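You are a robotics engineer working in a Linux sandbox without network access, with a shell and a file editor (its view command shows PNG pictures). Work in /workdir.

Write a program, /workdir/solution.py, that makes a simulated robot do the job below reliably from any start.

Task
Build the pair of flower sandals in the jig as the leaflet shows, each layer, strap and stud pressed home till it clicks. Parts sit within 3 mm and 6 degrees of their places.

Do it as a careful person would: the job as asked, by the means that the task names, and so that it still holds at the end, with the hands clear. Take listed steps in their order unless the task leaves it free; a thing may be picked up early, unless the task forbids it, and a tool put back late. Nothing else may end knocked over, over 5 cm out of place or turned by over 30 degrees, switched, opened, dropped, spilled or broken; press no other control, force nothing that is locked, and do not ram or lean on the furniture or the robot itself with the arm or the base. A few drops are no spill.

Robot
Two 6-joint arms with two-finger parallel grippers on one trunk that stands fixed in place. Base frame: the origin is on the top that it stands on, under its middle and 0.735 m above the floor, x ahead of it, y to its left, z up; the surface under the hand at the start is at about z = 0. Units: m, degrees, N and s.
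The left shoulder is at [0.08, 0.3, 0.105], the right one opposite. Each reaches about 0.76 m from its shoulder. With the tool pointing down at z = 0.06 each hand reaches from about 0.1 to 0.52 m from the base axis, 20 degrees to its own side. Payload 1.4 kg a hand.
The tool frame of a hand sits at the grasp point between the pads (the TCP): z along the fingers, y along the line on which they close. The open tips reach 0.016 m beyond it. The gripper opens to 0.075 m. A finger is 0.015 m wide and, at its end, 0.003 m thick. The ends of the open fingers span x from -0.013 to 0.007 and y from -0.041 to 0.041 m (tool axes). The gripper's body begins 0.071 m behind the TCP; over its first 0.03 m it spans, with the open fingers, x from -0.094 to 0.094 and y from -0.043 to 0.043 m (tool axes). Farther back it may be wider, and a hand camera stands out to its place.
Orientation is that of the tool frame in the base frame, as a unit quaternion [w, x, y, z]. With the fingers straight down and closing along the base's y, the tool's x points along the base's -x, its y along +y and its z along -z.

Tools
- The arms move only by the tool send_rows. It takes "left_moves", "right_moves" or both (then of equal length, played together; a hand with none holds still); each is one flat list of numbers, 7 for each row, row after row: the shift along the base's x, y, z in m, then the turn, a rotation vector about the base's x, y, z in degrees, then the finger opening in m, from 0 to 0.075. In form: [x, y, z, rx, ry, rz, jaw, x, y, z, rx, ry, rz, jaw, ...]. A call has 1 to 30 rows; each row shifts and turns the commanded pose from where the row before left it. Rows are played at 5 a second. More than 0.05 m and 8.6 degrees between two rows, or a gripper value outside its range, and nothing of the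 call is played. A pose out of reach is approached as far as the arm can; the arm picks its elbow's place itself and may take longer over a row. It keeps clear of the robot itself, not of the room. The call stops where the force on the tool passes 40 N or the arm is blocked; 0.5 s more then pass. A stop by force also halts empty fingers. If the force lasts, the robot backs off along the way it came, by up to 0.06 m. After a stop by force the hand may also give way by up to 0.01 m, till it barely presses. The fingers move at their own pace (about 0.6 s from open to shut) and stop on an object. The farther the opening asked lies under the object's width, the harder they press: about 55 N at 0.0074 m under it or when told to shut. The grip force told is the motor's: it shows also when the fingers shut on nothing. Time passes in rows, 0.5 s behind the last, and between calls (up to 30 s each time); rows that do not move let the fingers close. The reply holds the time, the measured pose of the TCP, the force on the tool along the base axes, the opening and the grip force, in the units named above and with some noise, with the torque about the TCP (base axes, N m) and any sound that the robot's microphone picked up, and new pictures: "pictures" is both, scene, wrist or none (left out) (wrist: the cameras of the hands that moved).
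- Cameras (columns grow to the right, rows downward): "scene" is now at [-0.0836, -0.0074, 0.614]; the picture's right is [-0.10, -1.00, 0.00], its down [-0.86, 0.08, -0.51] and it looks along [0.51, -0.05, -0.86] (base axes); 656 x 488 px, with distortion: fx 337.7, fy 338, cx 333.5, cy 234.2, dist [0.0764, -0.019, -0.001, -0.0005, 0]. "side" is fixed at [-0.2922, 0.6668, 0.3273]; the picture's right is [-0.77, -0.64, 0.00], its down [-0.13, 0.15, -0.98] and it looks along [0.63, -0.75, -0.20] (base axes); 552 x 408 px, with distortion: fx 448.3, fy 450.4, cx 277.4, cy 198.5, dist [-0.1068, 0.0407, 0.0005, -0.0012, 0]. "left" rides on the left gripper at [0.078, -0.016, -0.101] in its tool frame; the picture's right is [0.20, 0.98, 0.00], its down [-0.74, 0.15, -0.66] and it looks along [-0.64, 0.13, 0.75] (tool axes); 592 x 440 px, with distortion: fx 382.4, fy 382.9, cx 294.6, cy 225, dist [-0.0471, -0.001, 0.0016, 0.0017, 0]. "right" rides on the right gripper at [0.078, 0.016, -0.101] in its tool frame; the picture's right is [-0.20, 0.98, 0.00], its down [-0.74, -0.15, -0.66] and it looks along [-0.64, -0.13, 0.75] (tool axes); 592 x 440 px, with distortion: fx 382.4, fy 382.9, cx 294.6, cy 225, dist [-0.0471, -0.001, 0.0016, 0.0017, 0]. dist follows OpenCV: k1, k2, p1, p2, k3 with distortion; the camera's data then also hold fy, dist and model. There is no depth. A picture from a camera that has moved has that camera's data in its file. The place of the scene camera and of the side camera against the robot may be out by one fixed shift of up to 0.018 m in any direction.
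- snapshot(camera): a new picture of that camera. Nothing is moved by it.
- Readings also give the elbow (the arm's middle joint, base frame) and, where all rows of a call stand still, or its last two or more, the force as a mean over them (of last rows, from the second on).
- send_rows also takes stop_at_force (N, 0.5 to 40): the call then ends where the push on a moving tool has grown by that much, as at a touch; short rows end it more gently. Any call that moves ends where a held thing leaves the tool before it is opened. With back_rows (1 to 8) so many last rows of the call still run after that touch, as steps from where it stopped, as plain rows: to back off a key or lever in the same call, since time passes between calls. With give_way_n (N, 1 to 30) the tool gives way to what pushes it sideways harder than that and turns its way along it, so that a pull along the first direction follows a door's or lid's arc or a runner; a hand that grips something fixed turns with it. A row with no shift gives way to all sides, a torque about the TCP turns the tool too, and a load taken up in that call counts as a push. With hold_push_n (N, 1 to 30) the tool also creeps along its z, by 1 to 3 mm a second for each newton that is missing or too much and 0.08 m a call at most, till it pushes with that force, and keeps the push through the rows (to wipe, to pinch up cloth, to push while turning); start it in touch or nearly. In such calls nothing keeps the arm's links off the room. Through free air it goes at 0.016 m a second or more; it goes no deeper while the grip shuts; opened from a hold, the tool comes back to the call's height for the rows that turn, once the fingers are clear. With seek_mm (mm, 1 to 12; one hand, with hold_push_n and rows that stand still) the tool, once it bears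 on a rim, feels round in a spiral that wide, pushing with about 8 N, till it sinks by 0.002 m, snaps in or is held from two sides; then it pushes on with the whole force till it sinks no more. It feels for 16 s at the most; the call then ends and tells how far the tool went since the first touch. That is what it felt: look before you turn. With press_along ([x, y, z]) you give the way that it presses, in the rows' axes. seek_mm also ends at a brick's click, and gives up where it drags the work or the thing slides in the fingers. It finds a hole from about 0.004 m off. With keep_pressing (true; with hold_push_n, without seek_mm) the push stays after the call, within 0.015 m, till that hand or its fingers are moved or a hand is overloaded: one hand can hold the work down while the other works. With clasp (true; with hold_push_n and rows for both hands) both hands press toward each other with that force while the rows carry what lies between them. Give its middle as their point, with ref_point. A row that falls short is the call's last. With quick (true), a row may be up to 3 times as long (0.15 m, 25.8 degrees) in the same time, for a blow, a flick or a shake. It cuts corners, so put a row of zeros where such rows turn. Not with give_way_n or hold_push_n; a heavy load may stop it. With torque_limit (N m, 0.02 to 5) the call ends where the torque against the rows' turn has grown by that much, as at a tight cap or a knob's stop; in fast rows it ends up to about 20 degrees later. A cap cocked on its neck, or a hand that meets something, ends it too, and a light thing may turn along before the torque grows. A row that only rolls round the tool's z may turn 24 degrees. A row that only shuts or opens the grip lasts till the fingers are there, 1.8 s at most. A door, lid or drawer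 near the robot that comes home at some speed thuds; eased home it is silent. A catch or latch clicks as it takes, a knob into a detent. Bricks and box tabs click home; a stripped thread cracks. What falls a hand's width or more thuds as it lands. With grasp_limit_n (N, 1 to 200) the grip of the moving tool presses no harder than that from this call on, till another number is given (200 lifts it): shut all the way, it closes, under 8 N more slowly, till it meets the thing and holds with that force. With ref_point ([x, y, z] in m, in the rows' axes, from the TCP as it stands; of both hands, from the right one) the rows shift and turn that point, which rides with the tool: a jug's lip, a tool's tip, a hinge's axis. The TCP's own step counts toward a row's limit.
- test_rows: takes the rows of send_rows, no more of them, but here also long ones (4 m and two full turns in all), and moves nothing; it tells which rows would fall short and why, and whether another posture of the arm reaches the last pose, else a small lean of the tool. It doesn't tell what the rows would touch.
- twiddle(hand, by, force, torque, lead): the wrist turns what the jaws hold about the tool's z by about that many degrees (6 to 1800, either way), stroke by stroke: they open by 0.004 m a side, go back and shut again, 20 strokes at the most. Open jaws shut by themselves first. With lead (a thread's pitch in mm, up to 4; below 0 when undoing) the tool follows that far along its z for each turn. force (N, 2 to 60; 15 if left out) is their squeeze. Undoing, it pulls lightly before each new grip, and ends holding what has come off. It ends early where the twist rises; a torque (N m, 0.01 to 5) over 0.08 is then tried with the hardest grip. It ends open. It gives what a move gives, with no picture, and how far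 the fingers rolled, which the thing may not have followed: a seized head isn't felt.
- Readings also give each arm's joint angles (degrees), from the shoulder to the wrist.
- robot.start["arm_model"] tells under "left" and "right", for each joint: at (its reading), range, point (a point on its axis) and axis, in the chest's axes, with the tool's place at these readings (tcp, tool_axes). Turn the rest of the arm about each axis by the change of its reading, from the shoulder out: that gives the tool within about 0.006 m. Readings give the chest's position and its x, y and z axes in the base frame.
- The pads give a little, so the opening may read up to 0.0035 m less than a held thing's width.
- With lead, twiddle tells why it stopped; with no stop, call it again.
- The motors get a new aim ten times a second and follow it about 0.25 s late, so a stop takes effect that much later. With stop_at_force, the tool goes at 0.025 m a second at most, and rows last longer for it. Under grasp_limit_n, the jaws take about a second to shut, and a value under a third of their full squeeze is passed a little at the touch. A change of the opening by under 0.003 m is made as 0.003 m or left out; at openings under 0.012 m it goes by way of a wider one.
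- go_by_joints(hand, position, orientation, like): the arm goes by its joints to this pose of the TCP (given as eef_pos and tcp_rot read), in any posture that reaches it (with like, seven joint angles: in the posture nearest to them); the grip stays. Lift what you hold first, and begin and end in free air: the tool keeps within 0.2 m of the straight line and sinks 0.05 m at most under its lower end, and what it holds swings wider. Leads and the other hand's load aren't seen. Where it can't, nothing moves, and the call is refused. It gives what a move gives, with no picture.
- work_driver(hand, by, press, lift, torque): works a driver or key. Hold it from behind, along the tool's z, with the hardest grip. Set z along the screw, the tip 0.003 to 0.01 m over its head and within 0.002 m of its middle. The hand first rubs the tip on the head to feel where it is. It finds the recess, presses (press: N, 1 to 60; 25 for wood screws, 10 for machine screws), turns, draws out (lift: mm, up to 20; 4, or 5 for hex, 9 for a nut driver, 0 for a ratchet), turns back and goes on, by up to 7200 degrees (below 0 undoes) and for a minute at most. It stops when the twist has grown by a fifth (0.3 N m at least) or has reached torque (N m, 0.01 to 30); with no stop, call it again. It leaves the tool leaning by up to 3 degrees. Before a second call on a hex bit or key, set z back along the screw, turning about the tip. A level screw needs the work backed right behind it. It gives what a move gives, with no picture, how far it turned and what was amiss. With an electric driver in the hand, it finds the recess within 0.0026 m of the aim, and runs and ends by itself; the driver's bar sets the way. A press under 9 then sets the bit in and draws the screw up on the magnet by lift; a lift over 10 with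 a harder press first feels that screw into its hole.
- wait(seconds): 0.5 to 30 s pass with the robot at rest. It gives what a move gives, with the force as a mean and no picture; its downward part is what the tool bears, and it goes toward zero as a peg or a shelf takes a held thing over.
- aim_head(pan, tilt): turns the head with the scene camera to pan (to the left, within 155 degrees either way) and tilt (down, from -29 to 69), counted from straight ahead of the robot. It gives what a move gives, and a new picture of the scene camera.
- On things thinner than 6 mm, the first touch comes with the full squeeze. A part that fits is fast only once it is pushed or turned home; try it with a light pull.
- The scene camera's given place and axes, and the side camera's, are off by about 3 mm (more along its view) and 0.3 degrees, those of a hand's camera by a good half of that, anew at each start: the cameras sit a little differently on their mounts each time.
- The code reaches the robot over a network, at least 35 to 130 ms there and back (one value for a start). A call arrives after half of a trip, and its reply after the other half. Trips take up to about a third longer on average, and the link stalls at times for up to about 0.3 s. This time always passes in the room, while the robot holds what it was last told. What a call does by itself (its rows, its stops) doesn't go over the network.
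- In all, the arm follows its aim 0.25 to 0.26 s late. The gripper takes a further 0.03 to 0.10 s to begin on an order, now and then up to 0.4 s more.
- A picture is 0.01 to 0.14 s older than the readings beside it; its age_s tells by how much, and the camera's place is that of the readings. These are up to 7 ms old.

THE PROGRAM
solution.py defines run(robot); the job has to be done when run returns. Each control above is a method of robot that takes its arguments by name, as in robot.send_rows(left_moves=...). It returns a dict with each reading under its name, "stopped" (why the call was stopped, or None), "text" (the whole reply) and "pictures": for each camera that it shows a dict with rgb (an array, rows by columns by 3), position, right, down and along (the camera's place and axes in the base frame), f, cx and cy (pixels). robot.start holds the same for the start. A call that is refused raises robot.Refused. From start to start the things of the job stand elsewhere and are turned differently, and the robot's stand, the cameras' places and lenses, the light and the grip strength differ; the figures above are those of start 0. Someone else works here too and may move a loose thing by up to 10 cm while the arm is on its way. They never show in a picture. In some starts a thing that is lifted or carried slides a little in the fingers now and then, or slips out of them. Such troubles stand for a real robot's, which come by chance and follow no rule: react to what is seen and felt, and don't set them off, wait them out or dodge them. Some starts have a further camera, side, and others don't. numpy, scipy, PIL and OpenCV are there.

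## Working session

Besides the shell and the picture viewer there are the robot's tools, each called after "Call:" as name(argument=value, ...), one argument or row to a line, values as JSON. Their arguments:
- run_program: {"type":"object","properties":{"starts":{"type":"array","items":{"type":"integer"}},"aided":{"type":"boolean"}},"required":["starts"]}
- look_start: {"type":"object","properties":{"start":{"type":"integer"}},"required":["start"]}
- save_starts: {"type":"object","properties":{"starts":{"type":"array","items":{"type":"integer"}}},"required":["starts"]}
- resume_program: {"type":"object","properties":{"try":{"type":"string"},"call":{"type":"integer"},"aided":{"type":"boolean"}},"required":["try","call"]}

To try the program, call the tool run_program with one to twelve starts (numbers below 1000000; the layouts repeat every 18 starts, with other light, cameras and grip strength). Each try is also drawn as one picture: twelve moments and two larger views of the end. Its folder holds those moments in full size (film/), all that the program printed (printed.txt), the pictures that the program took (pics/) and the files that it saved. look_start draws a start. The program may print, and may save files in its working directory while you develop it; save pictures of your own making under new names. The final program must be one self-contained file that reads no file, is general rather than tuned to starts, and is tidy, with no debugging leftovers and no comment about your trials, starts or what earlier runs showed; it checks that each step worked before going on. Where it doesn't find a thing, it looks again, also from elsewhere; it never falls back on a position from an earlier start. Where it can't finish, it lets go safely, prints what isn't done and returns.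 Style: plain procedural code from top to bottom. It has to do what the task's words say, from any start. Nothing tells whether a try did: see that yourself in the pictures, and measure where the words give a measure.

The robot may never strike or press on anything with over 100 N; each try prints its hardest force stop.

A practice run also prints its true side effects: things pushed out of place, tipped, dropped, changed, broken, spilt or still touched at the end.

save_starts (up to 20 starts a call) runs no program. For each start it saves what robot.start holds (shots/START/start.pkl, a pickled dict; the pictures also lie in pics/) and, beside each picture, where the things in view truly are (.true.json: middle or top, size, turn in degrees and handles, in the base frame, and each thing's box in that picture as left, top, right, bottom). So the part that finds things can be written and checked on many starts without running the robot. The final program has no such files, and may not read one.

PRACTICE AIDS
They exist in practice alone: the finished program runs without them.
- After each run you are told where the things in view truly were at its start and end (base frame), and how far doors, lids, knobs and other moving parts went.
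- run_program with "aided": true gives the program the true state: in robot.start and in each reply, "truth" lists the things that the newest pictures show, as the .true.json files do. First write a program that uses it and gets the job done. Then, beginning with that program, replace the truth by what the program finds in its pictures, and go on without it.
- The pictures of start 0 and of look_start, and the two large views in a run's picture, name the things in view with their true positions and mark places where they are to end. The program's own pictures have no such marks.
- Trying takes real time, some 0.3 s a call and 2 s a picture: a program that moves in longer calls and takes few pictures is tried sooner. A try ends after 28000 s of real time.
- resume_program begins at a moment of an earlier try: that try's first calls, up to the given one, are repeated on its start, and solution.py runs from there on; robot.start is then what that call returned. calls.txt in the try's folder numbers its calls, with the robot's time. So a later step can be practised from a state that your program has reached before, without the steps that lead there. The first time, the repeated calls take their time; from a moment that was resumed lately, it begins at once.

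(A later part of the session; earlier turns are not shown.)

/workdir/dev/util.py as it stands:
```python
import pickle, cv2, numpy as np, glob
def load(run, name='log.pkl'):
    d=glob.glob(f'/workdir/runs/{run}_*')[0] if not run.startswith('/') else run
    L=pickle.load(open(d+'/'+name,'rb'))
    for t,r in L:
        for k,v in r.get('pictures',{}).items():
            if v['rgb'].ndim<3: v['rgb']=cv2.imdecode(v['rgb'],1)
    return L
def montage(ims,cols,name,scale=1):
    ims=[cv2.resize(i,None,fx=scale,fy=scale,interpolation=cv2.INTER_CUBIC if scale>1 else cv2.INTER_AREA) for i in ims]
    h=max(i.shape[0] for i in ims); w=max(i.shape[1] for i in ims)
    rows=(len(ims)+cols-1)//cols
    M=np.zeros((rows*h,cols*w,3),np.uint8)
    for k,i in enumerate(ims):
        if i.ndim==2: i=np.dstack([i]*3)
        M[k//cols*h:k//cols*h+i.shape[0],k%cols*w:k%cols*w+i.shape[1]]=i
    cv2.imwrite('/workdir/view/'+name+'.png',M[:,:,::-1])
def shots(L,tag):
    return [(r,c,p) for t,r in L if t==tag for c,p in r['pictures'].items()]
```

```bash
cd /workdir/dev/src; cat d_find.py
```

```text
# ---------------------------------------------------------------- finding things

# Tests on log(red / green) and log(blue / green), both counted from the table's.
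COLOURS = {
    'tread': lambda r, b: (r > 0.1) & (r < 0.5) & (b < 0.17),
    'midsole': lambda r, b: (r > -0.05) & (r < 0.5) & (b > 0.12),
    'footbed': lambda r, b: (np.abs(r) < 0.1) & (np.abs(b) < 0.25),
    'cushion': lambda r, b: (r < -0.3) & (b > 0.3),
    'toe strap': lambda r, b: r > 0.5,
    'instep strap': lambda r, b: r > 0.5,
    'flower': lambda r, b: (r < -0.04) & (r > -0.3) & (b > 0.12),
    'stud': lambda r, b: (b < -0.33) & (r < 0.45),
}
BLOB_AREAS = {'cushion': (250, 900), 'toe strap': (350, 2600), 'instep strap': (350, 2600),
              'flower': (200, 1100), 'stud': (40, 330)}
GROUND_STEP = 2.5


def ground_grid(step, z=0.):
    x, y = np.meshgrid(np.arange(TABLE[0], TABLE[1], step), np.arange(TABLE[2], TABLE[3], step))
    return np.dstack([x, y, np.full(x.shape, z)])


def tint(view):
    """The picture's colours as differences from the table's."""
    if 'tint' not in view:
        logs = np.log(view['rgb'] + 10)
        colours = logs[..., ::2] - logs[..., 1:2]
        table = ground_grid(10).reshape(-1, 3)
        uv = pixels(view, table[height_at(S['bench'], table) == 0])
        uv = uv[sample(view['free'], uv) > 2]
        view['tint'] = colours - np.median(sample(colours, uv) if len(uv) > 50 else colours.reshape(-1, 2), 0)
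    return view['tint']


def colour_share(views, thing, others=()):
    """How much of the thing, as far as it is in sight, has the colour of its kind."""
    points, votes = skin(thing)[::3], []
    for view in views:
        uv = pixels(view, points)
        seen = (sample(view['free'], uv) > 2) & ~hidden(points, view['pose'][:3, 3], others)
        votes.append(COLOURS[thing['kind']](*sample(tint(view), uv[seen]).T))
    votes = np.concatenate(votes)
    return votes.mean() if len(votes) else 0


def ground_edges(views, z, farthest):
    """The views' edges, laid on the level plane at height z and averaged."""
    grid = ground_grid(GROUND_STEP, z)
    total, weights = np.zeros(grid.shape[:2] + (2,), np.float32), np.full(grid.shape[:2], 1e-3, np.float32)
    for view in views:
        uv, distance = pixels(view, grid).astype(np.float32), norm(grid - view['pose'][:3, 3], axis=2)
        smooth = cv2.GaussianBlur(tone(view), (0, 0), 0.35 * GROUND_STEP * view['f'] / view['pose'][2, 3])
        weight = (sample(view['free'], uv) > 7) * (distance < farthest) * (view['pose'][2, 3] / distance) ** 3
        total += edge_field(cv2.remap(smooth, uv, None, cv2.INTER_LINEAR), 0.02) * weight[..., None]
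        weights += weight
    return cv2.GaussianBlur(total / weights[..., None], (0, 0), 0.8)


def match_outline(edges, loop, yaws, count):
    """The best places of an outline among the edges on a plane, as (score, pose)."""
    half = int(norm(loop, axis=1).max() / GROUND_STEP) + 2
    best, best_yaw = np.zeros(edges.shape[:2], np.float32), np.zeros(edges.shape[:2])
    for yaw in yaws:
        turned = loop @ turn('z', yaw)[:2, :2].T
        kernel = np.zeros((2 * half + 1, 2 * half + 1, 2), np.float32)
        column, row = np.round(turned / GROUND_STEP + half).astype(int).T
        np.add.at(kernel, (row, column), doubled(loop_normals(turned)) / len(loop))
        score = sum(cv2.filter2D(edges[..., i], -1, kernel[..., i], borderType=cv2.BORDER_CONSTANT) for i in (0, 1))
        best_yaw[score > best] = yaw
        best = np.maximum(best, score)
    found = []
    for _ in range(count):
        row, column = np.unravel_index(best.argmax(), best.shape)
        place = shift(TABLE[0] + GROUND_STEP * column, TABLE[2] + GROUND_STEP * row)
        found.append((best[row, column], place @ turn('z', best_yaw[row, column])))
        cv2.circle(best, (int(column), int(row)), 12, 0, -1)
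    return found


def find_jig():
    """Find the jig with the head camera, and set the robot's base in the jig's frame."""
    picture, (pan, tilt) = S['robot'].snapshot(camera='scene')['pictures']['scene'], S['now']['head pan, tilt']
    plate = rectangle((0, 0), *JIG_SIZE[:2], [70, 70])
    for other_pan, other_tilt in ((pan + 20, tilt), (pan - 20, tilt), (0, 45), (-40, 50), (30, 50), (pan, tilt)):
        view = as_view(picture, S['base'] @ camera_pose(picture))
        score, pose = match_outline(ground_edges([view], JIG_SIZE[2], 1200), plate, (0, -2, 2), 1)[0]
        if score > 0.54:
            S['base'] = inv(origin(pose)) @ S['base']
            return
        picture = S['robot'].aim_head(pan=other_pan, tilt=other_tilt)['pictures']['scene']
    raise Trouble('the jig is not in sight')


def viewpoints(hand, targets, count, nearest, farthest):
    """Joint angles, drawn at random, from which the hand's camera looks down on one of the targets."""
    rng, mount = S['rng'], S['mount'][hand]
    target = targets[rng.integers(len(targets), size=count)]
    x, y, _ = (target - foot(hand)[:3, 3]).T
    pose = (turn('z', np.degrees(np.arctan2(y, x))) @ turn('y', rng.uniform(-50, 15, count))
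            @ turn('x', rng.uniform(-40, 40, count)) @ turn('z', rng.uniform(-115, 115, count)) @ DOWN)
    ray = pose[:, :3, :3] @ mount[:3, :3] @ unit(np.array([0, -0.22, 1]))
    pose[:, :3, 3] = target - ray * rng.uniform(nearest, farthest, (count, 1)) - pose[:, :3, :3] @ mount[:3, 3]
    q, margin = joints_for(hand, pose)
    q = q[(margin > 8) & (ray[:, 2] < -0.6)]
    return q[room(hand, q, 75, chart()) > 30] if len(q) else q


def in_sight(hand, q, points, border):
    """Which points the hand's camera would see well from each of the joint angles."""
    cameras, blank = tool_at(hand, q) @ S['mount'][hand], S['blank'][hand]
    rays = points - cameras[:, None, :3, 3]
    distance = norm(rays, axis=2)
    free = sample(blank['free'], project(blank, carry(inv(cameras), points))) > border
    return free & (distance < 400) & (rays[..., 2] < -0.6 * distance)


def visit(hand, q):
    """A list with the view from these joint angles; it is empty if the arm does not get there."""
    try:
        travel(hand, q)
        set_fingers(hand, 75)
        return [look(hand)]
    except Trouble as trouble:
        print(trouble)
        return []


def calibrate(hand):
    """Look at the jig in the postures that the arm's errors leave most in doubt. Gives the views."""
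    marks, views = shape('jig', 1)['edges'][::9, 0], []
    for _ in range(12):
        q = viewpoints(hand, marks * (0.3, 0.3, 1), 1500, 190, 330)
        if not len(q):
            break
        share = in_sight(hand, q, marks, 10).mean(1)
        q = q[np.argsort(-share)[:max(3, (share > 0.62).sum()) if views else 3][:60]]
        views += [view for view in visit(hand, max(q, key=lambda one: np.linalg.slogdet(doubt(hand, one))[1]))
                  if anchor(view, count=800 if views else 4000)]
        if len(views) == 6:
            break
    return views


def survey(targets):
    """Views from the hands that between them cover the target points."""
    q = {hand: viewpoints(hand, targets, 2500, 210, 330) for hand in S['hands']}
    sight = {hand: in_sight(hand, q[hand], targets, 28) for hand in q if len(q[hand])}
    unseen, chosen, views = np.ones(len(targets), bool), {hand: [] for hand in SIDES}, []
    while sight:
        gain, hand, i = max(((s @ (1 * unseen)).max(), hand, (s @ (1 * unseen)).argmax()) for hand, s in sight.items())
        if gain < 3:
            break
        unseen &= ~sight[hand][i]
        chosen[hand].append(q[hand][i])
    for hand in sorted(SIDES, key=lambda one: one != S['working']):
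        while chosen[hand]:
            nearest = np.argmin([np.abs(one - joints(hand)).max() for one in chosen[hand]])
            views += visit(hand, chosen[hand].pop(nearest))
    return views


def resting(kind, side):
    """The ways in which a part rests on a level top. A strap is taken to lie with its toe edge up."""
    if kind not in STRAPS:
        return [np.eye(4)]
    _, _, width, half = STRAPS[kind]
    skew = np.arctan(STAGGER / half * side)
    return [shift(z=width / 2 * np.cos(skew)) @ turn('y', -90) @ turn('z', -np.degrees(skew)), shift(z=TAB)]


def best_views(views, thing, count):
    """The views that show most of a thing, and largest."""
    points = skin(thing)[::9]
    worth = [(sample(view['free'], pixels(view, points)) > 6).mean() ** 2
             * view['pose'][2, 3] / norm(view['pose'][:3, 3] - thing['pose'][:3, 3]) ** 2 for view in views]
    return [views[i] for i in np.argsort(worth)[::-1][:count]]


def rated(views, thing, sway, yaw):
    """A guess fitted to the views, with a rating of how well edges and colour bear it out."""
    others, pivot = known(), origin(thing['pose'])
    found = fit(views, [thing], pivot, spread((sway, sway, 1.5, 0.4, 0.4, yaw)), others)
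    seeming = dict(thing, pose=found['motion'] @ thing['pose'])
    rating = found['quality'] * min(1, found['seen'] / 30) * min(1, colour_share(views, seeming, others) / 0.5)
    return dict(thing, pose=slid(thing['pose'], seeming['pose']), rating=rating, rise=found['twist'][2])


def sole_guesses(views, kind, side):
    guesses = []
    for z in (STAND, 0) if kind == 'footbed' else (0,):
        edges = ground_edges(views, z + KINDS[kind]['top'], 480)
        for _, pose in match_outline(edges, sole_outline(side), range(0, 360, 5), 7):
            thing = dict(kind=kind, side=side, pose=shift(z=z) @ pose)
            near = best_views(views, thing, 2)
            if colour_share(near, thing, known()) > 0.3:
                guesses.append(rated(near, thing, 2.5, 3))
    return guesses


def blobs(views, kind):
    """Patches of a kind's colour that no known thing accounts for, as (view, a point under the patch)."""
    found, heights = [], chart()['tips']
    for view in views:
        mask = (COLOURS[kind](*np.moveaxis(tint(view), 2, 0)) & (view['free'] > 2)).astype(np.uint8)
        for thing in known():
            if thing['kind'] == kind or (thing['kind'] in STRAPS and kind in STRAPS):
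                cv2.fillConvexPoly(mask, cv2.convexHull(pixels(view, skin(thing)).clip(-999, 999).astype(np.int32)), 0)
        mask = cv2.morphologyEx(cv2.morphologyEx(mask, cv2.MORPH_OPEN, np.ones((3, 3))), cv2.MORPH_CLOSE, np.ones((5, 5)))
        _, labels, stats, centres = cv2.connectedComponentsWithStats(mask)
        for label in np.flatnonzero(stats[:, 4] > 40)[1:]:
            ray = view['pose'][:3, :3] @ unit(np.r_[(centres[label] - view['centre']) / view['f'], 1])
            way = view['pose'][:3, 3] + ray * np.arange(60., 480)[:, None]
            middle = 11 if kind in STRAPS else 0.55 * KINDS[kind]['top']
            hits = np.flatnonzero(way[:, 2] < height_at(heights, way) + middle)
            if len(hits) and height_at(S['bench'], way[hits[0]]) < 10:
                distance, low, high = 60 + hits[0], *BLOB_AREAS[kind]
                cut = view['free'][labels == label].min() < 4
                if low < stats[label, 4] * (distance / view['f']) ** 2 < high:
                    found.append((distance / -ray[2] + 500 * cut, view, way[hits[0]], height_at(heights, way[hits[0]])))
    kept = []
    for _, view, point, ground in sorted(found, key=lambda one: one[0]):
        if sum(norm(point - before) < 18 for _, before, _ in kept) < 2:
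            kept.append((view, point, ground))
    return kept


def small_guesses(views, kind, side):
    guesses = []
    for view, point, ground in blobs(views, kind):
        eye, things = view['pose'][:3, 3], []
        for rest in resting(kind, side):
            for yaw in range(0, 360 // KINDS[kind]['turns'], 15):
                thing = dict(kind=kind, side=side, pose=turn('z', yaw) @ rest)
                middle = skin(thing).mean(0)
                x, y, _ = eye + (point - eye) * (ground + middle[2] - eye[2]) / (point[2] - eye[2]) - middle
                things.append(dict(thing, pose=shift(x, y, ground) @ thing['pose']))
        if len(things) > 3:
            sway = spread((3, 3, 0.1, 0.1, 0.1, 5))
            things.sort(key=lambda one: -rough_fit([view], [one], origin(one['pose']), sway, count=100, finest=2)[1])
        guesses += [rated([view], thing, 3, 7) for thing in things[:3]]
    return guesses


def identify(views, kinds):
    """Find the parts that are lost in the views."""
    for kind in kinds:
        missing = [part for part in S['parts'] if part['kind'] == kind and part['lost']]
        handed = kind in SOLES or kind in STRAPS
        sides = {part['side'] for part in missing} if handed else {1} if missing else ()
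        guesses = [guess for side in sides for guess in (sole_guesses if kind in SOLES else small_guesses)(views, kind, side)]
        taken = []
        for guess in sorted(guesses, key=lambda one: -one['rating']):
            middle = skin(guess).mean(0)
            free = all(norm(middle - skin(thing).mean(0)) > (45 if kind in SOLES else 13)
                       for thing in known()[1:] + taken if (thing['kind'] in SOLES) == (kind in SOLES))
            wanting = [side for side in sides if side == guess['side']]
            places = len([part for part in missing if part['side'] in wanting or not handed])
            if guess['rating'] > 0.45 and free and sum(one['side'] == guess['side'] for one in taken) < places:
                taken.append(guess)
        for guess in sorted(taken, key=lambda one: -one['pose'][1, 3]):
            part = next(part for part in missing if part['lost'] and (part['side'] == guess['side'] or not handed))
            if kind in STRAPS and part['pose'] is not None:
                # Its ends look alike: take the way round that it has had to turn less for.
                guess['pose'] = min((guess['pose'], guess['pose'] @ turn('z', 180)), key=lambda one: norm(offset(part['pose'], one)[3:]))
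            part.update(pose=guess['pose'], lost=False, level=True)
            if kind == 'footbed' and abs(guess['pose'][2, 3] - STAND) < 1:
                S['stands'].append(carry(guess['pose'], np.mgrid[-54:55:3, -21:22:3, 0:1].reshape(3, -1).T))


def learn_from_soles(views):
    """Soles that lie level tell a camera's height and lean, which calibrates the arms far from the jig."""
    for view in views:
        for part in S['parts']:
            if part['kind'] in SOLES and not part['lost']:
                refresh(view)
                sighting(view, part, 3, teach=True)
    for view in views:
        refresh(view)


def refresh(view):
    view['pose'] = tool_at(view['hand'], view['q']) @ S['mount'][view['hand']]


def sighting(view, part, sway, teach=False):
    """Fit a loose part to a hand's view; its place is in doubt by the sway."""
    pivot, lean = origin(part['pose']), 0.2 if part['level'] else 3
    looseness = spread((sway, sway, lean, lean, lean, 1.2 * sway))
    reckoned = view['pose'] @ inv(S['mount'][view['hand']])
    covariance = looseness + reframed(doubt(view['hand'], view['q']), inv(pivot) @ reckoned)
    found = fit([view], [part], pivot, covariance, [thing for thing in known() if thing is not part])
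    if teach and found['quality'] > 0.6 and found['seen'] > 110:
        learn(view, found, pivot, covariance, looseness)
    return found


def table_points(centre=None, radius=0):
    points = ground_grid(22).reshape(-1, 3)
    keep = (height_at(S['bench'], points) < 10) & (points[:, 0] > S['base'][0, 3] + 20)
    return points[keep if centre is None else keep & (norm(points[:, :2] - centre[:2], axis=1) < radius)]


def search(part):
    """Look for a lost part round where it last was, and then all over the table."""
    for radius in (70, 170, None, None):
        if part['lost'] and (radius is None or part['pose'] is not None):
            points = table_points(part['pose'][:3, 3] if radius else None, radius)
            views = survey(points) if len(points) else []
            if views:
                identify(views, KINDS)
    if part['lost']:
        raise Trouble(f"the {part['name']} is nowhere to be seen")
```

```bash
cd /workdir/dev/src; cat e_plan.py f_do.py
```

```text
# ---------------------------------------------------------------- planning grasps and regrasps

def grasp(site, tilt, width, price, use, lean=0.):
    """Fingertips at a site's origin, closing along its y. A tilt below 0 lowers the camera.

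    A lean lowers one finger; the part turns square to the fingers as they shut. 'seat' grasps can seat
    the part, 'move' grasps turn it over or round, and 'rescue' grasps get it out of awkward places.
    """
    approach, grip = (site @ turn('y', tilt) @ turn('x', angle) @ DOWN @ shift(*-TIP) for angle in (lean, 0))
    return approach, grip, width, price + abs(lean) / 8, use


def sole_grasps(kind, side):
    for (x, y, wider), tilt, yaw in product(((-15, 3, 0), (-40, 0.9, 1), (29, 0.3, 15)), (0, -15, -30, 14, 28), (0, 180)):
        z = (3 if kind == 'midsole' else 1.5) + 5.4 * abs(np.sin(np.radians(tilt)))
        yield grasp(shift(x, y * side, z) @ turn('z', yaw), tilt, KINDS[kind]['width'] + wider,
                    abs(tilt) / 25 + 1.5 * (wider > 0), 'seat')


def strap_grasps(kind, side):
    """Across both feet or, while it lies on its edge, by its wall."""
    (outer, inner, width, half), span = STRAPS[kind], KINDS[kind]['width']
    lying, points = resting(kind, side)[0], shape(kind, side)['skin']
    for end in turn('z', np.array([0, 180])):
        for x, z, tilt, price in ((0, 2.5, 0, 0), (0, 3, -12, 1), (0, 3, 12, 1), (3, 1, 41, 0), (-3, 1, -54, 0.3),
                                  (1, 1.5, 68, 0.2), (-1, 1.5, -68, 0.2), (0, 2, 90, 0), (0, 2, -90, 0)):
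            yield grasp(end @ shift(x, 0, z), tilt, span, price, 'seat' if abs(tilt) < 20 else 'move')
        for tilt in (52, 112, 130, -112, -130):
            yield grasp(end @ shift(2 * np.sign(tilt), 0, 2), tilt, span, 0.5, 'rescue')
    a, b = np.add(outer, inner) / 2
    for angle in np.radians((25, 50, 130, 155) if kind == 'toe strap' else (15, 165)):
        y, z = a * np.cos(angle), b * np.sin(angle)
        wall = (shift(width / 2 - 9 - STAGGER / half * side * y, y, z)
                @ turn('x', np.degrees(np.arctan2(z / b ** 2, y / a ** 2))) @ turn('y', 90))
        for yaw, tilt, lean in product((0, 180), (0, -20, -38), (0, 12, -12, 24, -24)):
            found = [grasp(end @ wall @ turn('z', yaw), tilt, 4, 1.5 - tilt / 40, 'rescue', lean)
                     for end in turn('z', np.array([0, 180]))]
            if carry(lying @ found[0][0] @ inv(found[0][1]), points)[:, 2].min() > -2.5:
                yield from found


def small_grasps(kind):
    z, yaws = {'cushion': (7.3, range(0, 360, 15)), 'flower': (1.2, range(18, 360, 36)), 'stud': (2, range(0, 360, 15))}[kind]
    for tilt, yaw, lean in product((0, -15, -30, -42, 15, 30), yaws, (0,) if kind == 'flower' else (0, 10, -10)):
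        lifted = z + (5.4 * abs(np.sin(np.radians(tilt))) + abs(lean) / 5 if kind != 'cushion' else 0)
        usual = tilt in (0, -15) and not lean and (kind == 'flower' or yaw % 30 == 0)
        yield grasp(shift(z=lifted) @ turn('z', yaw), tilt, KINDS[kind]['width'], abs(tilt) / 12 + abs(lean) / 8,
                    'seat' if usual else 'rescue', lean)


@lru_cache(None)
def grasps(kind, side):
    found = sole_grasps(kind, side) if kind in SOLES else strap_grasps(kind, side) if kind in STRAPS else small_grasps(kind)
    return tuple(map(np.array, zip(*found)))


def parent(part):
    carrier = KINDS[part['kind']]['on']
    return next(thing for thing in [S['jig']] + S['parts']
                if thing['kind'] == carrier and (carrier == 'jig' or thing['side'] == part['side']))


def seat_pose(part):
    (x, y, z), below = KINDS[part['kind']]['seat'], parent(part)
    return (below['pose'] if below['home'] else seat_pose(below)) @ shift(x, y * part['side'], z)


def effort(hand, poses, opening, maps, slack=0.):
    """A price for having the tool at each of the poses and just back from it; infinite where it can't be."""
    flat, opening = poses.reshape(-1, 4, 4), np.broadcast_to(opening, poses.shape[:-2]).ravel()
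    (q, margin), (q_back, margin_back) = joints_for(hand, flat), joints_for(hand, backed(flat, BACK))
    margin = np.minimum(margin, margin_back + 2)
    price = np.full(len(flat), np.inf)
    ok = np.flatnonzero(margin > 4 - 2 * slack)
    for at, least in ((q, 0.5 - slack), (q_back, 6 - 2 * slack)):
        if len(ok):
            ok = ok[room(hand, at[ok], opening[ok], maps, close=True) > least]
    if len(ok):
        crowded = above(maps['wide'], carry(flat[ok], np.concatenate(gripper_points(hand, opening[ok]), -2))) < -1
        price[ok] = np.maximum(22 - margin[ok], 0) / 14 + 0.5 * crowded
    return price.reshape(poses.shape[:-2])


def free_spots(part, maps, count):
    """Random places on the table for the part: the poses to let go of it in, and those it comes to rest in."""
    rng, rests, tries = np.random.default_rng(S['troubles']), resting(part['kind'], part['side']), 12 * count
    if part['kind'] in STRAPS:
        rests = [rests[0], rests[0] @ turn('z', 180), rests[1], rests[1]]
    place = shift(rng.uniform(S['base'][0, 3] + 130, 200, tries), rng.uniform(-400, 360, tries))
    place = place @ turn('z', rng.uniform(0, 360, tries))
    which = rng.integers(len(rests), size=tries)
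    rest, standing = np.array(rests)[which], which > 1
    release = place @ shift(z=0.8 + 0.8 * standing) @ rest @ turn('y', standing * rng.choice((-4, 4), tries))
    points = carry(release, shape(part['kind'], part['side'])['skin'][::29])
    points += 6 * unit(points - points.mean(1, keepdims=True))
    clear = np.flatnonzero(height_at(maps['tight'], points).max(1) == 0)[:count]
    return release[clear], (place @ rest)[clear]


def plan(part, spare):
    """The cheapest way from where the part is to its seat, with regrasps on the table if need be.

    The fingers open by the spare beyond the part's width. Gives the first grasp and the price of going
    on from each place where it could end, or None.
    """
    maps, (approaches, grips, widths, prices, uses) = chart(part), grasps(part['kind'], part['side'])
    openings, turns = np.minimum(widths + spare, 75), KINDS[part['kind']]['turns']
    seats = seat_pose(part) @ turn('z', np.arange(turns) * 360 / turns)
    release, rest = free_spots(part, maps, 1600 if part['kind'] in STRAPS else 400)
    release, rest = np.concatenate([seats, release]), np.concatenate([seats, rest])
    ways, first, put, take = [], [], [], []
    for hand in S['hands']:
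        here = effort(hand, part['pose'] @ approaches, openings, maps) + prices
        chosen = np.union1d(np.flatnonzero(uses != 'rescue'), [i for i in np.argsort(here)[:6] if here[i] < np.inf])
        chosen = chosen.astype(int)
        ways += [(hand, i) for i in chosen]
        first.append(here[chosen])
        put.append(effort(hand, release[:, None] @ grips[chosen], openings[chosen], maps))
        put[-1][:turns, uses[chosen] != 'seat'] = np.inf
        take.append(effort(hand, rest[turns:, None] @ approaches[chosen], openings[chosen], maps) + prices[chosen])
    first, put, take = np.hstack(first), np.hstack(put), np.hstack(take)
    to_go = np.r_[np.zeros(turns), np.full(len(release) - turns, np.inf)]
    for _ in range(5):
        onward = (put + to_go[:, None]).min(0)
        to_go[turns:] = 4 + (take + onward).min(1)
    if (first + onward).min() == np.inf:
        return None
    hand, i = ways[np.argmin(first + onward)]
    return dict(part=part, hand=hand, approach=approaches[i], grip=grips[i], width=widths[i],
                opening=round(openings[i]), seating=uses[i] == 'seat', release=release, rest=rest, to_go=to_go, troubles=0)


def next_move(part):
    """A plan for the part or, where it can't be had, one that takes a neighbour out of its way."""
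    way = plan(part, 15) or plan(part, 8)
    neighbours = [thing for thing in known() if thing is not part and not thing['home']]
    for thing in sorted(neighbours, key=lambda one: apart(skin(one)[::5], skin(part)[::5])):
        if not way and apart(skin(thing)[::5], skin(part)[::5]) < 60:
            way = plan(thing, 15) or plan(thing, 8)
            if way:
                near = norm(way['rest'][:, :2, 3] - part['pose'][:2, 3], axis=1) < 150
                way.update(seating=False, to_go=way['to_go'] + 20 * near)
    if not way:
        raise Trouble(f"no grasp of the {part['name']} leads to its seat")
    return way


# ---------------------------------------------------------------- handling parts

def locate(hand, part, sway):
    """Where a loose part seems to be to this hand. Raises Trouble if it is no longer there."""
    view = look(hand)
    found = sighting(view, part, sway)
    seeming = found['motion'] @ part['pose']
    if found['quality'] < 0.45 or colour_share([view], dict(part, pose=seeming)) < 0.25:
        part['lost'] = True
        raise Trouble(f"the {part['name']} is not where it was")
    part['pose'] = slid(part['pose'], seeming) if part['level'] else seeming
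    return seeming


def held_thing(view, pose):
    """The held part at a pose in the tool's frame, as a view's gripper has it. Foam is squeezed narrower."""
    held = S['held']
    squeeze = min(1, gape(held['hand']) / held['width']) if held['part']['kind'] == 'midsole' else 1
    return dict(held['part'], pose=view['pose'] @ inv(S['mount'][held['hand']]) @ np.diag([1, squeeze, 1, 1]) @ pose)


def sense_grip(view):
    """Measure how the part sits between the fingers, looking farther if it has slid."""
    held = S['held']
    gripper = view['pose'] @ inv(S['mount'][held['hand']])
    thing, pivot = held_thing(view, held['expected']), gripper @ shift(*TIP)
    sigmas = np.array([1.5, 0.6, 1, 1.2, 2.5, 2])
    found = fit([view], [thing], pivot, spread(sigmas))
    if found['quality'] < 0.75 or norm(found['twist'] / sigmas) > 3.5:
        wide = fit([view], [thing], pivot, spread((5, 1, 4, 3, 9, 4)), count=2500)
        if wide['quality'] > found['quality'] + 0.05:
            held['expected'] = inv(gripper) @ wide['motion'] @ gripper @ held['expected']
            found = dict(wide, motion=np.eye(4))
    held['pose'] = inv(gripper) @ found['motion'] @ gripper @ held['expected']
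    return found['quality']


def pick(way):
    part, hand, grip = way['part'], way['hand'], way['approach']
    seeming = part['pose']
    set_fingers(hand, way['opening'])
    travel(hand, joints_for(hand, backed(seeming @ grip, BACK))[0])
    for gap, sway in ((BACK, 5), (14, 2)):
        go(hand, backed(seeming @ grip, gap), 4)
        seeming = locate(hand, part, sway)
        if not np.isfinite(effort(hand, part['pose'] @ grip, way['opening'], chart(part), 1.5)):
            raise Trouble(f"the {part['name']} needs another grasp")
    go(hand, backed(seeming @ grip, 3), 1.5, 2)
    go(hand, seeming @ grip, 0.8)
    set_fingers(hand, 0, grasp_limit_n=40)
    width, wanted = gape(hand), way['width']
    if not (0.5 * wanted if part['kind'] == 'midsole' else wanted - 4) < width < wanted + 4:
        raise Trouble(f"the fingers missed the {part['name']}")
    S['held'] = dict(way, gripped=width, pose=inv(way['grip']), expected=inv(way['grip']))
    go(hand, shift(z=32) @ seeming @ grip, tries=1)
    sense_grip(look(hand))


def let_go(hand):
    opening, S['held'] = S['held']['opening'], None
    set_fingers(hand, opening)
    go(hand, backed(tool(hand), BACK), 6, 2)


def put_down(release, rest):
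    held = S['held']
    hand = held['hand']
    travel(hand, joints_for(hand, shift(z=30) @ release @ inv(held['pose']))[0])
    go(hand, shift(z=8) @ release @ inv(held['pose']), 3)
    sense_grip(look(hand))
    go(hand, release @ inv(held['pose']), 1, 2)
    held['part'].update(pose=rest, level=True)
    let_go(hand)


def sandal(side):
    return [part for part in S['parts'] if part['home'] and part['side'] == side]


def follow_sandal(view, side, others):
    """A sandal has some play between the jig's pins: keep track of it."""
    parts = sandal(side)
    if parts:
        found = fit([view], parts, origin(parts[0]['pose']), spread((0.5, 0.5, 0.2, 0.1, 0.1, 0.4)), [S['jig'], *others])
        if found['quality'] > 0.55 and found['seen'] > 40:
            motion = slid(parts[0]['pose'], found['motion'] @ parts[0]['pose']) @ inv(parts[0]['pose'])
            for part in parts:
                part['pose'] = motion @ part['pose']


def aim_at_seat(way_round):
    """Look at the held part and its seat. Gives the tool's pose, as the arm reckons it, that seats the part."""
    held = S['held']
    hand, part = held['hand'], held['part']
    view = look(hand)
    if sense_grip(view) < 0.35:
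        raise Trouble(f"the {part['name']} sits askew in the fingers")
    load = [held_thing(view, held['pose'])]
    if not anchor(view, load):
        raise Trouble('the jig cannot be made out')
    follow_sandal(view, part['side'], load)
    drift = tool(hand) @ S['mount'][hand] @ inv(view['pose'])
    return drift @ seat_pose(part) @ way_round @ inv(held['pose'])


def push(hand, force, **options):
    command(hand, STILL.repeat(6, 0), strict=False, hold_push_n=force, press_along=[0, 0, -1], **options)


def insert(way_round):
    """Line the held part up over its seat and lower it in. Gives the tool's pose when it is seated."""
    hand, entry = S['held']['hand'], KINDS[S['held']['part']['kind']]['entry']
    goal = seat_pose(S['held']['part']) @ way_round @ inv(S['held']['pose'])
    travel(hand, joints_for(hand, shift(z=entry + 24) @ goal)[0])
    go(hand, shift(z=entry + 14) @ goal, 3)
    for attempt in range(5):
        for _ in range(4):
            goal = aim_at_seat(way_round)
            if norm(offset(tool(hand), shift(z=entry + 3) @ goal) * (1, 1, 0.3, 0.3, 0.3, 0.5)) < 1:
                break
            go(hand, shift(z=entry + 3) @ goal, 0.7)
        for gap in entry + np.array([1.5, 0.3, -1, -2.5]):
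            go(hand, shift(z=gap) @ goal, tries=1)
        push(hand, 5)
        if tool(hand)[2, 3] - goal[2, 3] > 0.45 * entry and attempt:
            push(hand, 8, seek_mm=2.5)
        if S['clicked'] or tool(hand)[2, 3] - goal[2, 3] < 0.45 * entry:
            return goal
        go(hand, shift(z=entry + 4) @ goal, 1.5)
    go(hand, shift(z=entry + 25) @ goal)
    S['held']['seating'] = False
    raise Trouble(f"the {S['held']['part']['name']} does not go in")


def press_with_fingertips(hand, part):
    """Press on the top of a part that has not clicked in the grip."""
    touch = part['pose'] @ shift(z=KINDS[part['kind']]['top'])
    pose = tool(hand)
    pose[:3, 3] = touch[:3, 3] - pose[:3, :3] @ TIP
    go(hand, shift(z=12) @ pose)
    set_fingers(hand, 0)
    view = look(hand)
    if anchor(view, [part]):
        pose = tool(hand) @ S['mount'][hand] @ inv(view['pose']) @ pose
    go(hand, shift(z=2) @ pose, 0.8)
    for force in (5, 12, 18, 24, 29):
        if not S['clicked']:
            push(hand, force)
    go(hand, shift(z=25) @ pose, 3)


def inspect(hand, part):
    """Measure a part that has been let go on its seat. Tells whether it sits there."""
    view = look(hand)
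    anchor(view, [part])
    follow_sandal(view, part['side'], [part])
    found = fit([view], [part], origin(part['pose']), spread((1.5, 1.5, 1.5, 1.5, 1.5, 3)), landmarks())
    seeming = found['motion'] @ part['pose']
    x, y, z, roll, pitch, yaw = offset(part['pose'], seeming)
    lean = 1.8 if part['kind'] in SOLES else 5
    sits = found['quality'] > 0.45 and np.hypot(x, y) < 2.7 and z < 2 and np.hypot(roll, pitch) < lean and abs(yaw) < 4.5
    part.update(pose=slid(part['pose'], seeming) if sits else part['pose'] if S['clicked'] else seeming,
                level=sits, lost=found['quality'] <= 0.45 and not S['clicked'])
    return sits


def seat(way_round):
    hand, part = S['held']['hand'], S['held']['part']
    kind = KINDS[part['kind']]
    S['clicked'] = False
    insert(way_round)
    for force in (10, 16, 22) if kind['click'] else () if part['kind'] == 'flower' else (12,):
        if not S['clicked']:
            push(hand, force)
    part['pose'] = seat_pose(part) @ way_round
    let_go(hand)
    sits = inspect(hand, part)
    if sits and kind['click'] and not S['clicked']:
        press_with_fingertips(hand, part)
    part['home'] = S['clicked'] if kind['click'] else sits
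    if not part['home']:
        if sits and part['kind'] in STRAPS:
            # A strap looks the same from both ends, but clicks only one way round.
            part['pose'] = part['pose'] @ turn('z', 180)
        raise Trouble(f"the {part['name']} " + ('does not click' if sits else 'does not sit right'))


def deliver():
    """Take the held part to its seat or, if this grip won't do for that, to the best spot for a regrasp."""
    held = S['held']
    part, turns = held['part'], KINDS[held['part']['kind']]['turns']
    poses = held['release'] @ inv(held['pose'])
    price = effort(held['hand'], poses, held['opening'], chart(part), 1.5) + np.minimum(held['to_go'], 50)
    price += 0.001 * norm(poses[:, :3, 3] - tool(held['hand'])[:3, 3], axis=1)
    if not held['seating']:
        price[:turns] = np.inf
    best = np.argmin(price)
    if not np.isfinite(price[best]):
        put_down(shift(z=1) @ part['pose'], part['pose'])
    elif best < turns:
        seat(turn('z', best * 360 / turns))
    else:
        put_down(held['release'][best], held['rest'][best])


def back_off():
    """After trouble: open an empty hand, and lift it clear."""
    hand = S['working']
    try:
        if not S['held']:
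            set_fingers(hand, max(S['opening'][hand], min(75, round(gape(hand)) + 14)))
        if room(hand, joints(hand), gape(hand), chart()) < 25:
            go(hand, backed(tool(hand), 25), 6, 2, strict=False)
    except Trouble as trouble:
        print(trouble)


def persist(step, *arguments):
    """Take a step, and after trouble take it again."""
    for _ in range(8):
        try:
            return step(*arguments)
        except Trouble as trouble:
            print(trouble)
            S['troubles'] += 1
            back_off()
            if S['held']:
                S['held']['troubles'] += 1
                S['held']['seating'] &= S['held']['troubles'] < 2
    raise Trouble('giving up')


def fit_part(part):
    for _ in range(7):
        if not S['held']:
            if part['lost']:
                search(part)
            pick(next_move(part))
        deliver()
        if part['home']:
            return
    raise Trouble(f"the {part['name']} gets no nearer to its seat")


# ---------------------------------------------------------------- the job

def set_up(robot):
    S.update(robot=robot, now=dict(robot.start), rng=np.random.default_rng(0), base=shift(-300, 160),
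             errors={hand: ERROR_MEAN.copy() for hand in SIDES}, lessons={hand: [] for hand in SIDES},
             opening={hand: 75 for hand in SIDES}, jig=dict(kind='jig', side=1, pose=np.eye(4), home=True), stands=[],
             held=None, clicked=False, troubles=0, working='left', surveyed=False)
    S['error covariance'] = {hand: spread(ERROR_SPREAD) for hand in SIDES}
    S['parts'] = [dict(kind=kind, side=side, name=f'{name} {kind}', pose=None, lost=True, home=False, level=True)
                  for kind in KINDS for name, side in SIDES.items()]
    S['mount'] = {hand: find_mount(hand, [robot.start['pictures'][hand]]) for hand in SIDES}
    S['blank'] = {hand: hand_view(hand, robot.start['pictures'][hand]) for hand in SIDES}


def raise_arms():
    for hand in SIDES:
        poses = links(np.linspace(joints(hand), PARKED, 24))[-1]
        command(hand, np.vstack([offset(a, b) for a, b in zip(poses, poses[1:])] + [STILL]))


def take_stock():
    """Calibrate both arms at the jig and find the parts."""
    views = {hand: calibrate(hand) for hand in SIDES}
    S['hands'] = [hand for hand in SIDES if len(views[hand]) > 3]
    if not S['hands']:
        raise Trouble('the hand cameras cannot make out the jig')
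    views = [view for hand in S['hands'] for view in views[hand]] + survey(table_points())
    S['surveyed'] = True
    for view in views:
        refresh(view)
    identify(views, SOLES)
    learn_from_soles(views)
    identify(views, KINDS)


def stand_down():
    """Put down what is still held, and take the hands away."""
    if S['held']:
        S['held']['seating'] = False
        deliver()
    travel(S['working'], PARKED)


def run(robot):
    set_up(robot)
    try:
        raise_arms()
        find_jig()
        S['bench'] = bench_heights()
        persist(take_stock)
        for part in S['parts']:
            persist(fit_part, part)
    except Trouble as trouble:
        print(trouble)
    try:
        if 'bench' in S:
            persist(stand_down)
    except Trouble as trouble:
        print(trouble)
    undone = [part['name'] for part in S['parts'] if not part['home']]
    print('Not done: ' + ', '.join(undone) if undone else 'Both sandals are built.')
```

```bash
cd /workdir/dev; cat tail.py lab.py
```

```text
# ================= development only
import pickle, time, traceback, os
np.set_printoptions(precision=1, suppress=True, linewidth=220)
REC = dict(n=0, depth=0, snaps=0, on=True, trace=None, replies=None, states=None, t0=time.time())
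OPT = dict()
#OPTS


def note(*words):
    line = f"{REC['n']:4d} {S['now']['clock'] if 'now' in S else 0:6.1f} " + '  ' * REC['depth'] + ' '.join(str(w) for w in words)
    if REC['trace']:
        REC['trace'].write(line + '\n'); REC['trace'].flush()
    else:
        print(line)


class Spy:
    def __init__(self, robot):
        self.r, self.start, self.Refused = robot, robot.start, robot.Refused

    def __getattr__(self, name):
        def call(**kw):
            reply = getattr(self.r, name)(**kw)
            REC['n'] += 1
            if REC['replies']:
                slim = dict(reply, pictures={c: {k: v for k, v in p.items() if k != 'rgb'} for c, p in reply.get('pictures', {}).items()})
                pickle.dump((REC['n'], name, kw, slim), REC['replies']); REC['replies'].flush()
            if reply.get('stopped') or reply.get('heard') or 'out of reach' in reply['text']:
                note('!!', reply.get('stopped'), reply.get('heard'), 'OOR' * ('out of reach' in reply['text']))
            return reply
        return call


def brief(x):
    if isinstance(x, dict):
        if 'name' in x: return x['name']
        if 'quality' in x: return f"q={x['quality']:.2f} n={x['seen']} {x['twist']}"
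        if 'grip' in x: return f"{x['part']['name']} {x['hand']} grip {untwist(x['grip'] @ DOWN)} seating {x['seating']}"
        if 'rgb' in x: return 'view'
        return 'dict'
    if isinstance(x, np.ndarray):
        return str(untwist(x)) if x.shape == (4, 4) else str(x) if x.size <= 6 else f'array{x.shape}'
    if isinstance(x, (list, tuple)): return f'[{len(x)}]'
    if isinstance(x, float): return f'{x:.2f}'
    return getattr(x, '__name__', str(x))


def snapshot(name, args):
    if REC['states']:
        state = {k: v for k, v in S.items() if k not in ('robot', 'bench', 'blank')}
        state['now'] = {k: v for k, v in S['now'].items() if k != 'pictures'}
        REC['index'].append((REC['n'], name, REC['states'].tell()))
        pickle.dump((state, args), REC['states']); REC['states'].flush()
        pickle.dump(REC['index'], open('index.pkl', 'wb'))


def traced(name, enter, keep, after=None):
    inner = globals()[name]

    def outer(*args, **kw):
        if keep: snapshot(name, args)
        if enter: note(name, *[brief(a) for a in args])
        REC['depth'] += enter
        t = time.process_time()
        try:
            result = inner(*args, **kw)
        except Trouble as trouble:
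            REC['depth'] -= enter
            if not hasattr(trouble, 'told'): note('TROUBLE', name, trouble)
            trouble.told = 1
            raise
        REC['depth'] -= enter
        t = time.process_time() - t
        if after: after(result, args, t)
        return result
    outer.__name__ = name
    globals()[name] = outer


def truth_of(part):
    at = (inv(S['base']) @ part['pose'])[:3, 3] if part['pose'] is not None else np.zeros(3)
    word = {'tread': 'tread', 'midsole': 'midsole', 'flower': 'strap flower'}.get(part['kind'], part['kind'])
    near = [t for t in S['now'].get('truth') or [] if word in t['name']]
    if near:
        t = min(near, key=lambda t: norm(np.array(t['centre'][:2]) * 1000 - at[:2]))
        return f"truth {np.array(t['centre']) * 1000} yaw {t['yaw']} tilt {t['tilt']} z {t['foot_top_z']} | mine {at}"
    return ''


def after_fit(result, args, t):
    if REC.get('fits', True): note('fit', args[1][0]['kind'], len(args[1]), brief(result))


def hush(name):
    inner = globals()[name]

    def outer(*args, **kw):
        before, REC['fits'] = REC.get('fits', True), False
        try: return inner(*args, **kw)
        finally: REC['fits'] = before
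    globals()[name] = outer


def after_go(result, args, t):
    note('go', offset(tool(args[0]), args[1]), 'z', round(args[1][2, 3], 1), 'F', np.array(S['now'][args[0] + '_ft_force']))


def after_push(result, args, t):
    note('push', args[1], tool(args[0])[:3, 3], 'F', np.array(S['now'][args[0] + '_ft_force']), 'w', round(gape(args[0]), 1))


def after_identify(result, args, t):
    note(f'identify {t:.1f}s')
    for part in S['parts']:
        if not part['home']: note('  ', part['name'], 'LOST' if part['lost'] else untwist(part['pose']))


hush('identify'); hush('learn_from_soles')
traced('fit', 0, 0, after_fit)
traced('go', 0, 0, after_go)
traced('push', 0, 0, after_push)
traced('identify', 0, 0, after_identify)
traced('set_fingers', 0, 0, lambda r, a, t: a[1] == 75 or note('fingers', a[1], '->', round(gape(a[0]), 1), S['now'][a[0] + '_finger_force']))
traced('travel', 0, 0, lambda r, a, t: note('travel', a[0], a[1], f'{t:.1f}s'))
traced('find_jig', 1, 1, lambda r, a, t: note('base', S['base'][:3, 3]))
traced('calibrate', 1, 1, lambda r, a, t: note('errors', S['errors'][a[0]]))
traced('learn_from_soles', 0, 0, lambda r, a, t: [note('errors', S['errors'][h], f'{t:.1f}s') for h in SIDES])
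traced('plan', 0, 1, lambda r, a, t: note('plan', brief(r), f'{t:.1f}s'))
traced('locate', 0, 1, lambda r, a, t: note('located', brief(r), truth_of(a[1])))
traced('aim_at_seat', 0, 1, lambda r, a, t: note('aim', offset(tool(S['held']['hand']), r), 'slip', untwist(S['held']['grip'] @ S['held']['pose'])))
traced('inspect', 0, 1, lambda r, a, t: note('inspect', r, 'clicked', S['clicked'], truth_of(a[1])))
for _name in ('take_stock', 'survey', 'search', 'fit_part', 'pick', 'put_down', 'seat', 'insert', 'deliver', 'press_with_fingertips', 'back_off', 'stand_down'):
    traced(_name, 1, 1)
_run = run
_fit_part = fit_part


def fit_part(part):
    if [p is part for p in S['parts']].index(True) < OPT.get('parts', 99): _fit_part(part)


def run(robot):
    REC.update(trace=open('trace.txt', 'w'), replies=open('replies.pkl', 'wb'), states=open('states.pkl', 'wb'), index=[], t0=time.time())
    pickle.dump(robot.start, open('start.pkl', 'wb'))
    try:
        if OPT.get('resume'):
            resume(Spy(robot))
        else:
            _run(Spy(robot))
    except Exception:
        note(traceback.format_exc()); print(traceback.format_exc()[-1500:])
    note('cpu', time.process_time(), 'wall', time.time() - REC['t0'])
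"""Offline tools: import the dev build, restore states, replay calls, draw overlays."""
import sys, pickle, glob, json, importlib.util, cv2, numpy as np
src = open('/workdir/dev/sol.py').read() + open('/workdir/dev/tail.py').read()
open('/tmp/soldev.py', 'w').write(src)
exec(compile(src, '/tmp/soldev.py', 'exec'), globals())
from util import montage, load

def rundir(run): return sorted(glob.glob(f'/workdir/runs/{int(run):03d}_*'))[0]
def replies(run):
    out = {}
    with open(rundir(run) + '/replies.pkl', 'rb') as f:
        while True:
            try: n, name, kw, r = pickle.load(f)
            except Exception: break
            out[n] = (name, kw, r)
    return out
def picture(run, n, cam, meta):
    return dict(meta, rgb=cv2.imread(picture_files(run)[n, cam])[:, :, ::-1].copy())
@lru_cache(None)
def picture_files(run):
    out, R = {}, replies(run)
    for cam in ('left', 'right', 'scene', 'side'):
        files = sorted(glob.glob(rundir(run) + f'/pics/*_{cam}.png'), key=lambda f: int(os.path.basename(f).split('_')[0]))
        files = [f for f in files if not os.path.basename(f).startswith('000')]
        out.update({(n, cam): f for n, f in zip([n for n in R if cam in R[n][2]['pictures']], files)})
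    return out
class Replay:
    class Refused(Exception): pass
    def __init__(self, run, n=0):
        self.run, self.R = run, replies(run); REC['n'] = n
        self.start = pickle.load(open(rundir(run) + '/start.pkl', 'rb'))
    def reply(self, n):
        r = self.R[n][2]
        return dict(r, pictures={c: picture(self.run, n, c, p) for c, p in r['pictures'].items()})
    def __getattr__(self, name):
        def call(**kw):
            REC['n'] += 1
            if self.R[REC['n']][0] != name or kw.get('pictures') != self.R[REC['n']][1].get('pictures'): raise EOFError(f"replay diverges at {REC['n']}")
            return self.reply(REC['n'])
        return call
def index(run): return pickle.load(open(rundir(run) + '/index.pkl', 'rb'))
def restore(run, n, name=None):
    """State at the last entry of the named function at or before call n."""
    k = [e for e in index(run) if e[0] <= n and name in (None, e[1])][-1]
    with open(rundir(run) + '/states.pkl', 'rb') as f:
        f.seek(k[2]); state, args = pickle.load(f)
    robot = Replay(run, k[0])
    S.clear(); S.update(state, robot=robot)
    now = S['now']; S['now'] = dict(robot.start)
    S['blank'] = {h: hand_view(h, robot.start['pictures'][h]) for h in SIDES} if all(h in robot.start['pictures'] for h in SIDES) else None
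    S['now'] = now; S['bench'] = bench_heights()
    return args
def view_at(run, n):
    r = S['robot'].reply(n); S['now'].update(r); (h, p), = r['pictures'].items()
    return hand_view(h, p)
def overlay(view, things, others=(), scale=2, box=None, colour=(0, 255, 0), im=None):
    if im is None: im = cv2.resize(view['rgb'].clip(0, 255).astype(np.uint8), None, fx=scale, fy=scale, interpolation=cv2.INTER_CUBIC)
    pts = visible_edges(view, things, others, 2)[0]
    for u, v in (pixels(view, pts) + 0.5) * scale - 0.5: cv2.circle(im, (int(round(u)), int(round(v))), 1, colour, -1) if scale > 2 else im.__setitem__((int(round(min(v, im.shape[0]-1))), int(round(min(u, im.shape[1]-1)))), colour)
    if box: im = im[box[1] * scale:box[3] * scale, box[0] * scale:box[2] * scale]
    return im
class Still:
    class Refused(Exception): pass
    def __init__(self, start): self.start = start
    def snapshot(self, camera): return dict(self.start)
    def aim_head(self, **kw): raise EOFError
def shot(n): return pickle.load(open(f'/workdir/shots/{n}/start.pkl', 'rb'))
def rundir(run):
    if isinstance(run,str) and '_' in run: return '/workdir/runs/'+run.replace('_','_start').zfill(9+len(run.split('_')[1]))
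    return sorted(glob.glob(f'/workdir/runs/{int(run):03d}_*'))[0]
def all_truth(run):
    T={}
    for t in pickle.load(open(rundir(run)+'/start.pkl','rb')).get('truth',[]): T[t['name'],tuple(t['centre'])]=t
    for n,(name,kw,r) in replies(run).items():
        for t in r.get('truth') or []: T[t['name'],tuple(t['centre'])]=t
    return list(T.values())
def survey_views(run):
    restore(run,10**6,'survey'); S['hands']=[h for h in SIDES if S['lessons'][h]]
    R=S['robot'].R; views=[view_at(run,n) for n in R if R[n][1].get('pictures')=='wrist']
    return [v for v in views if v['hand'] in S['hands']]
```

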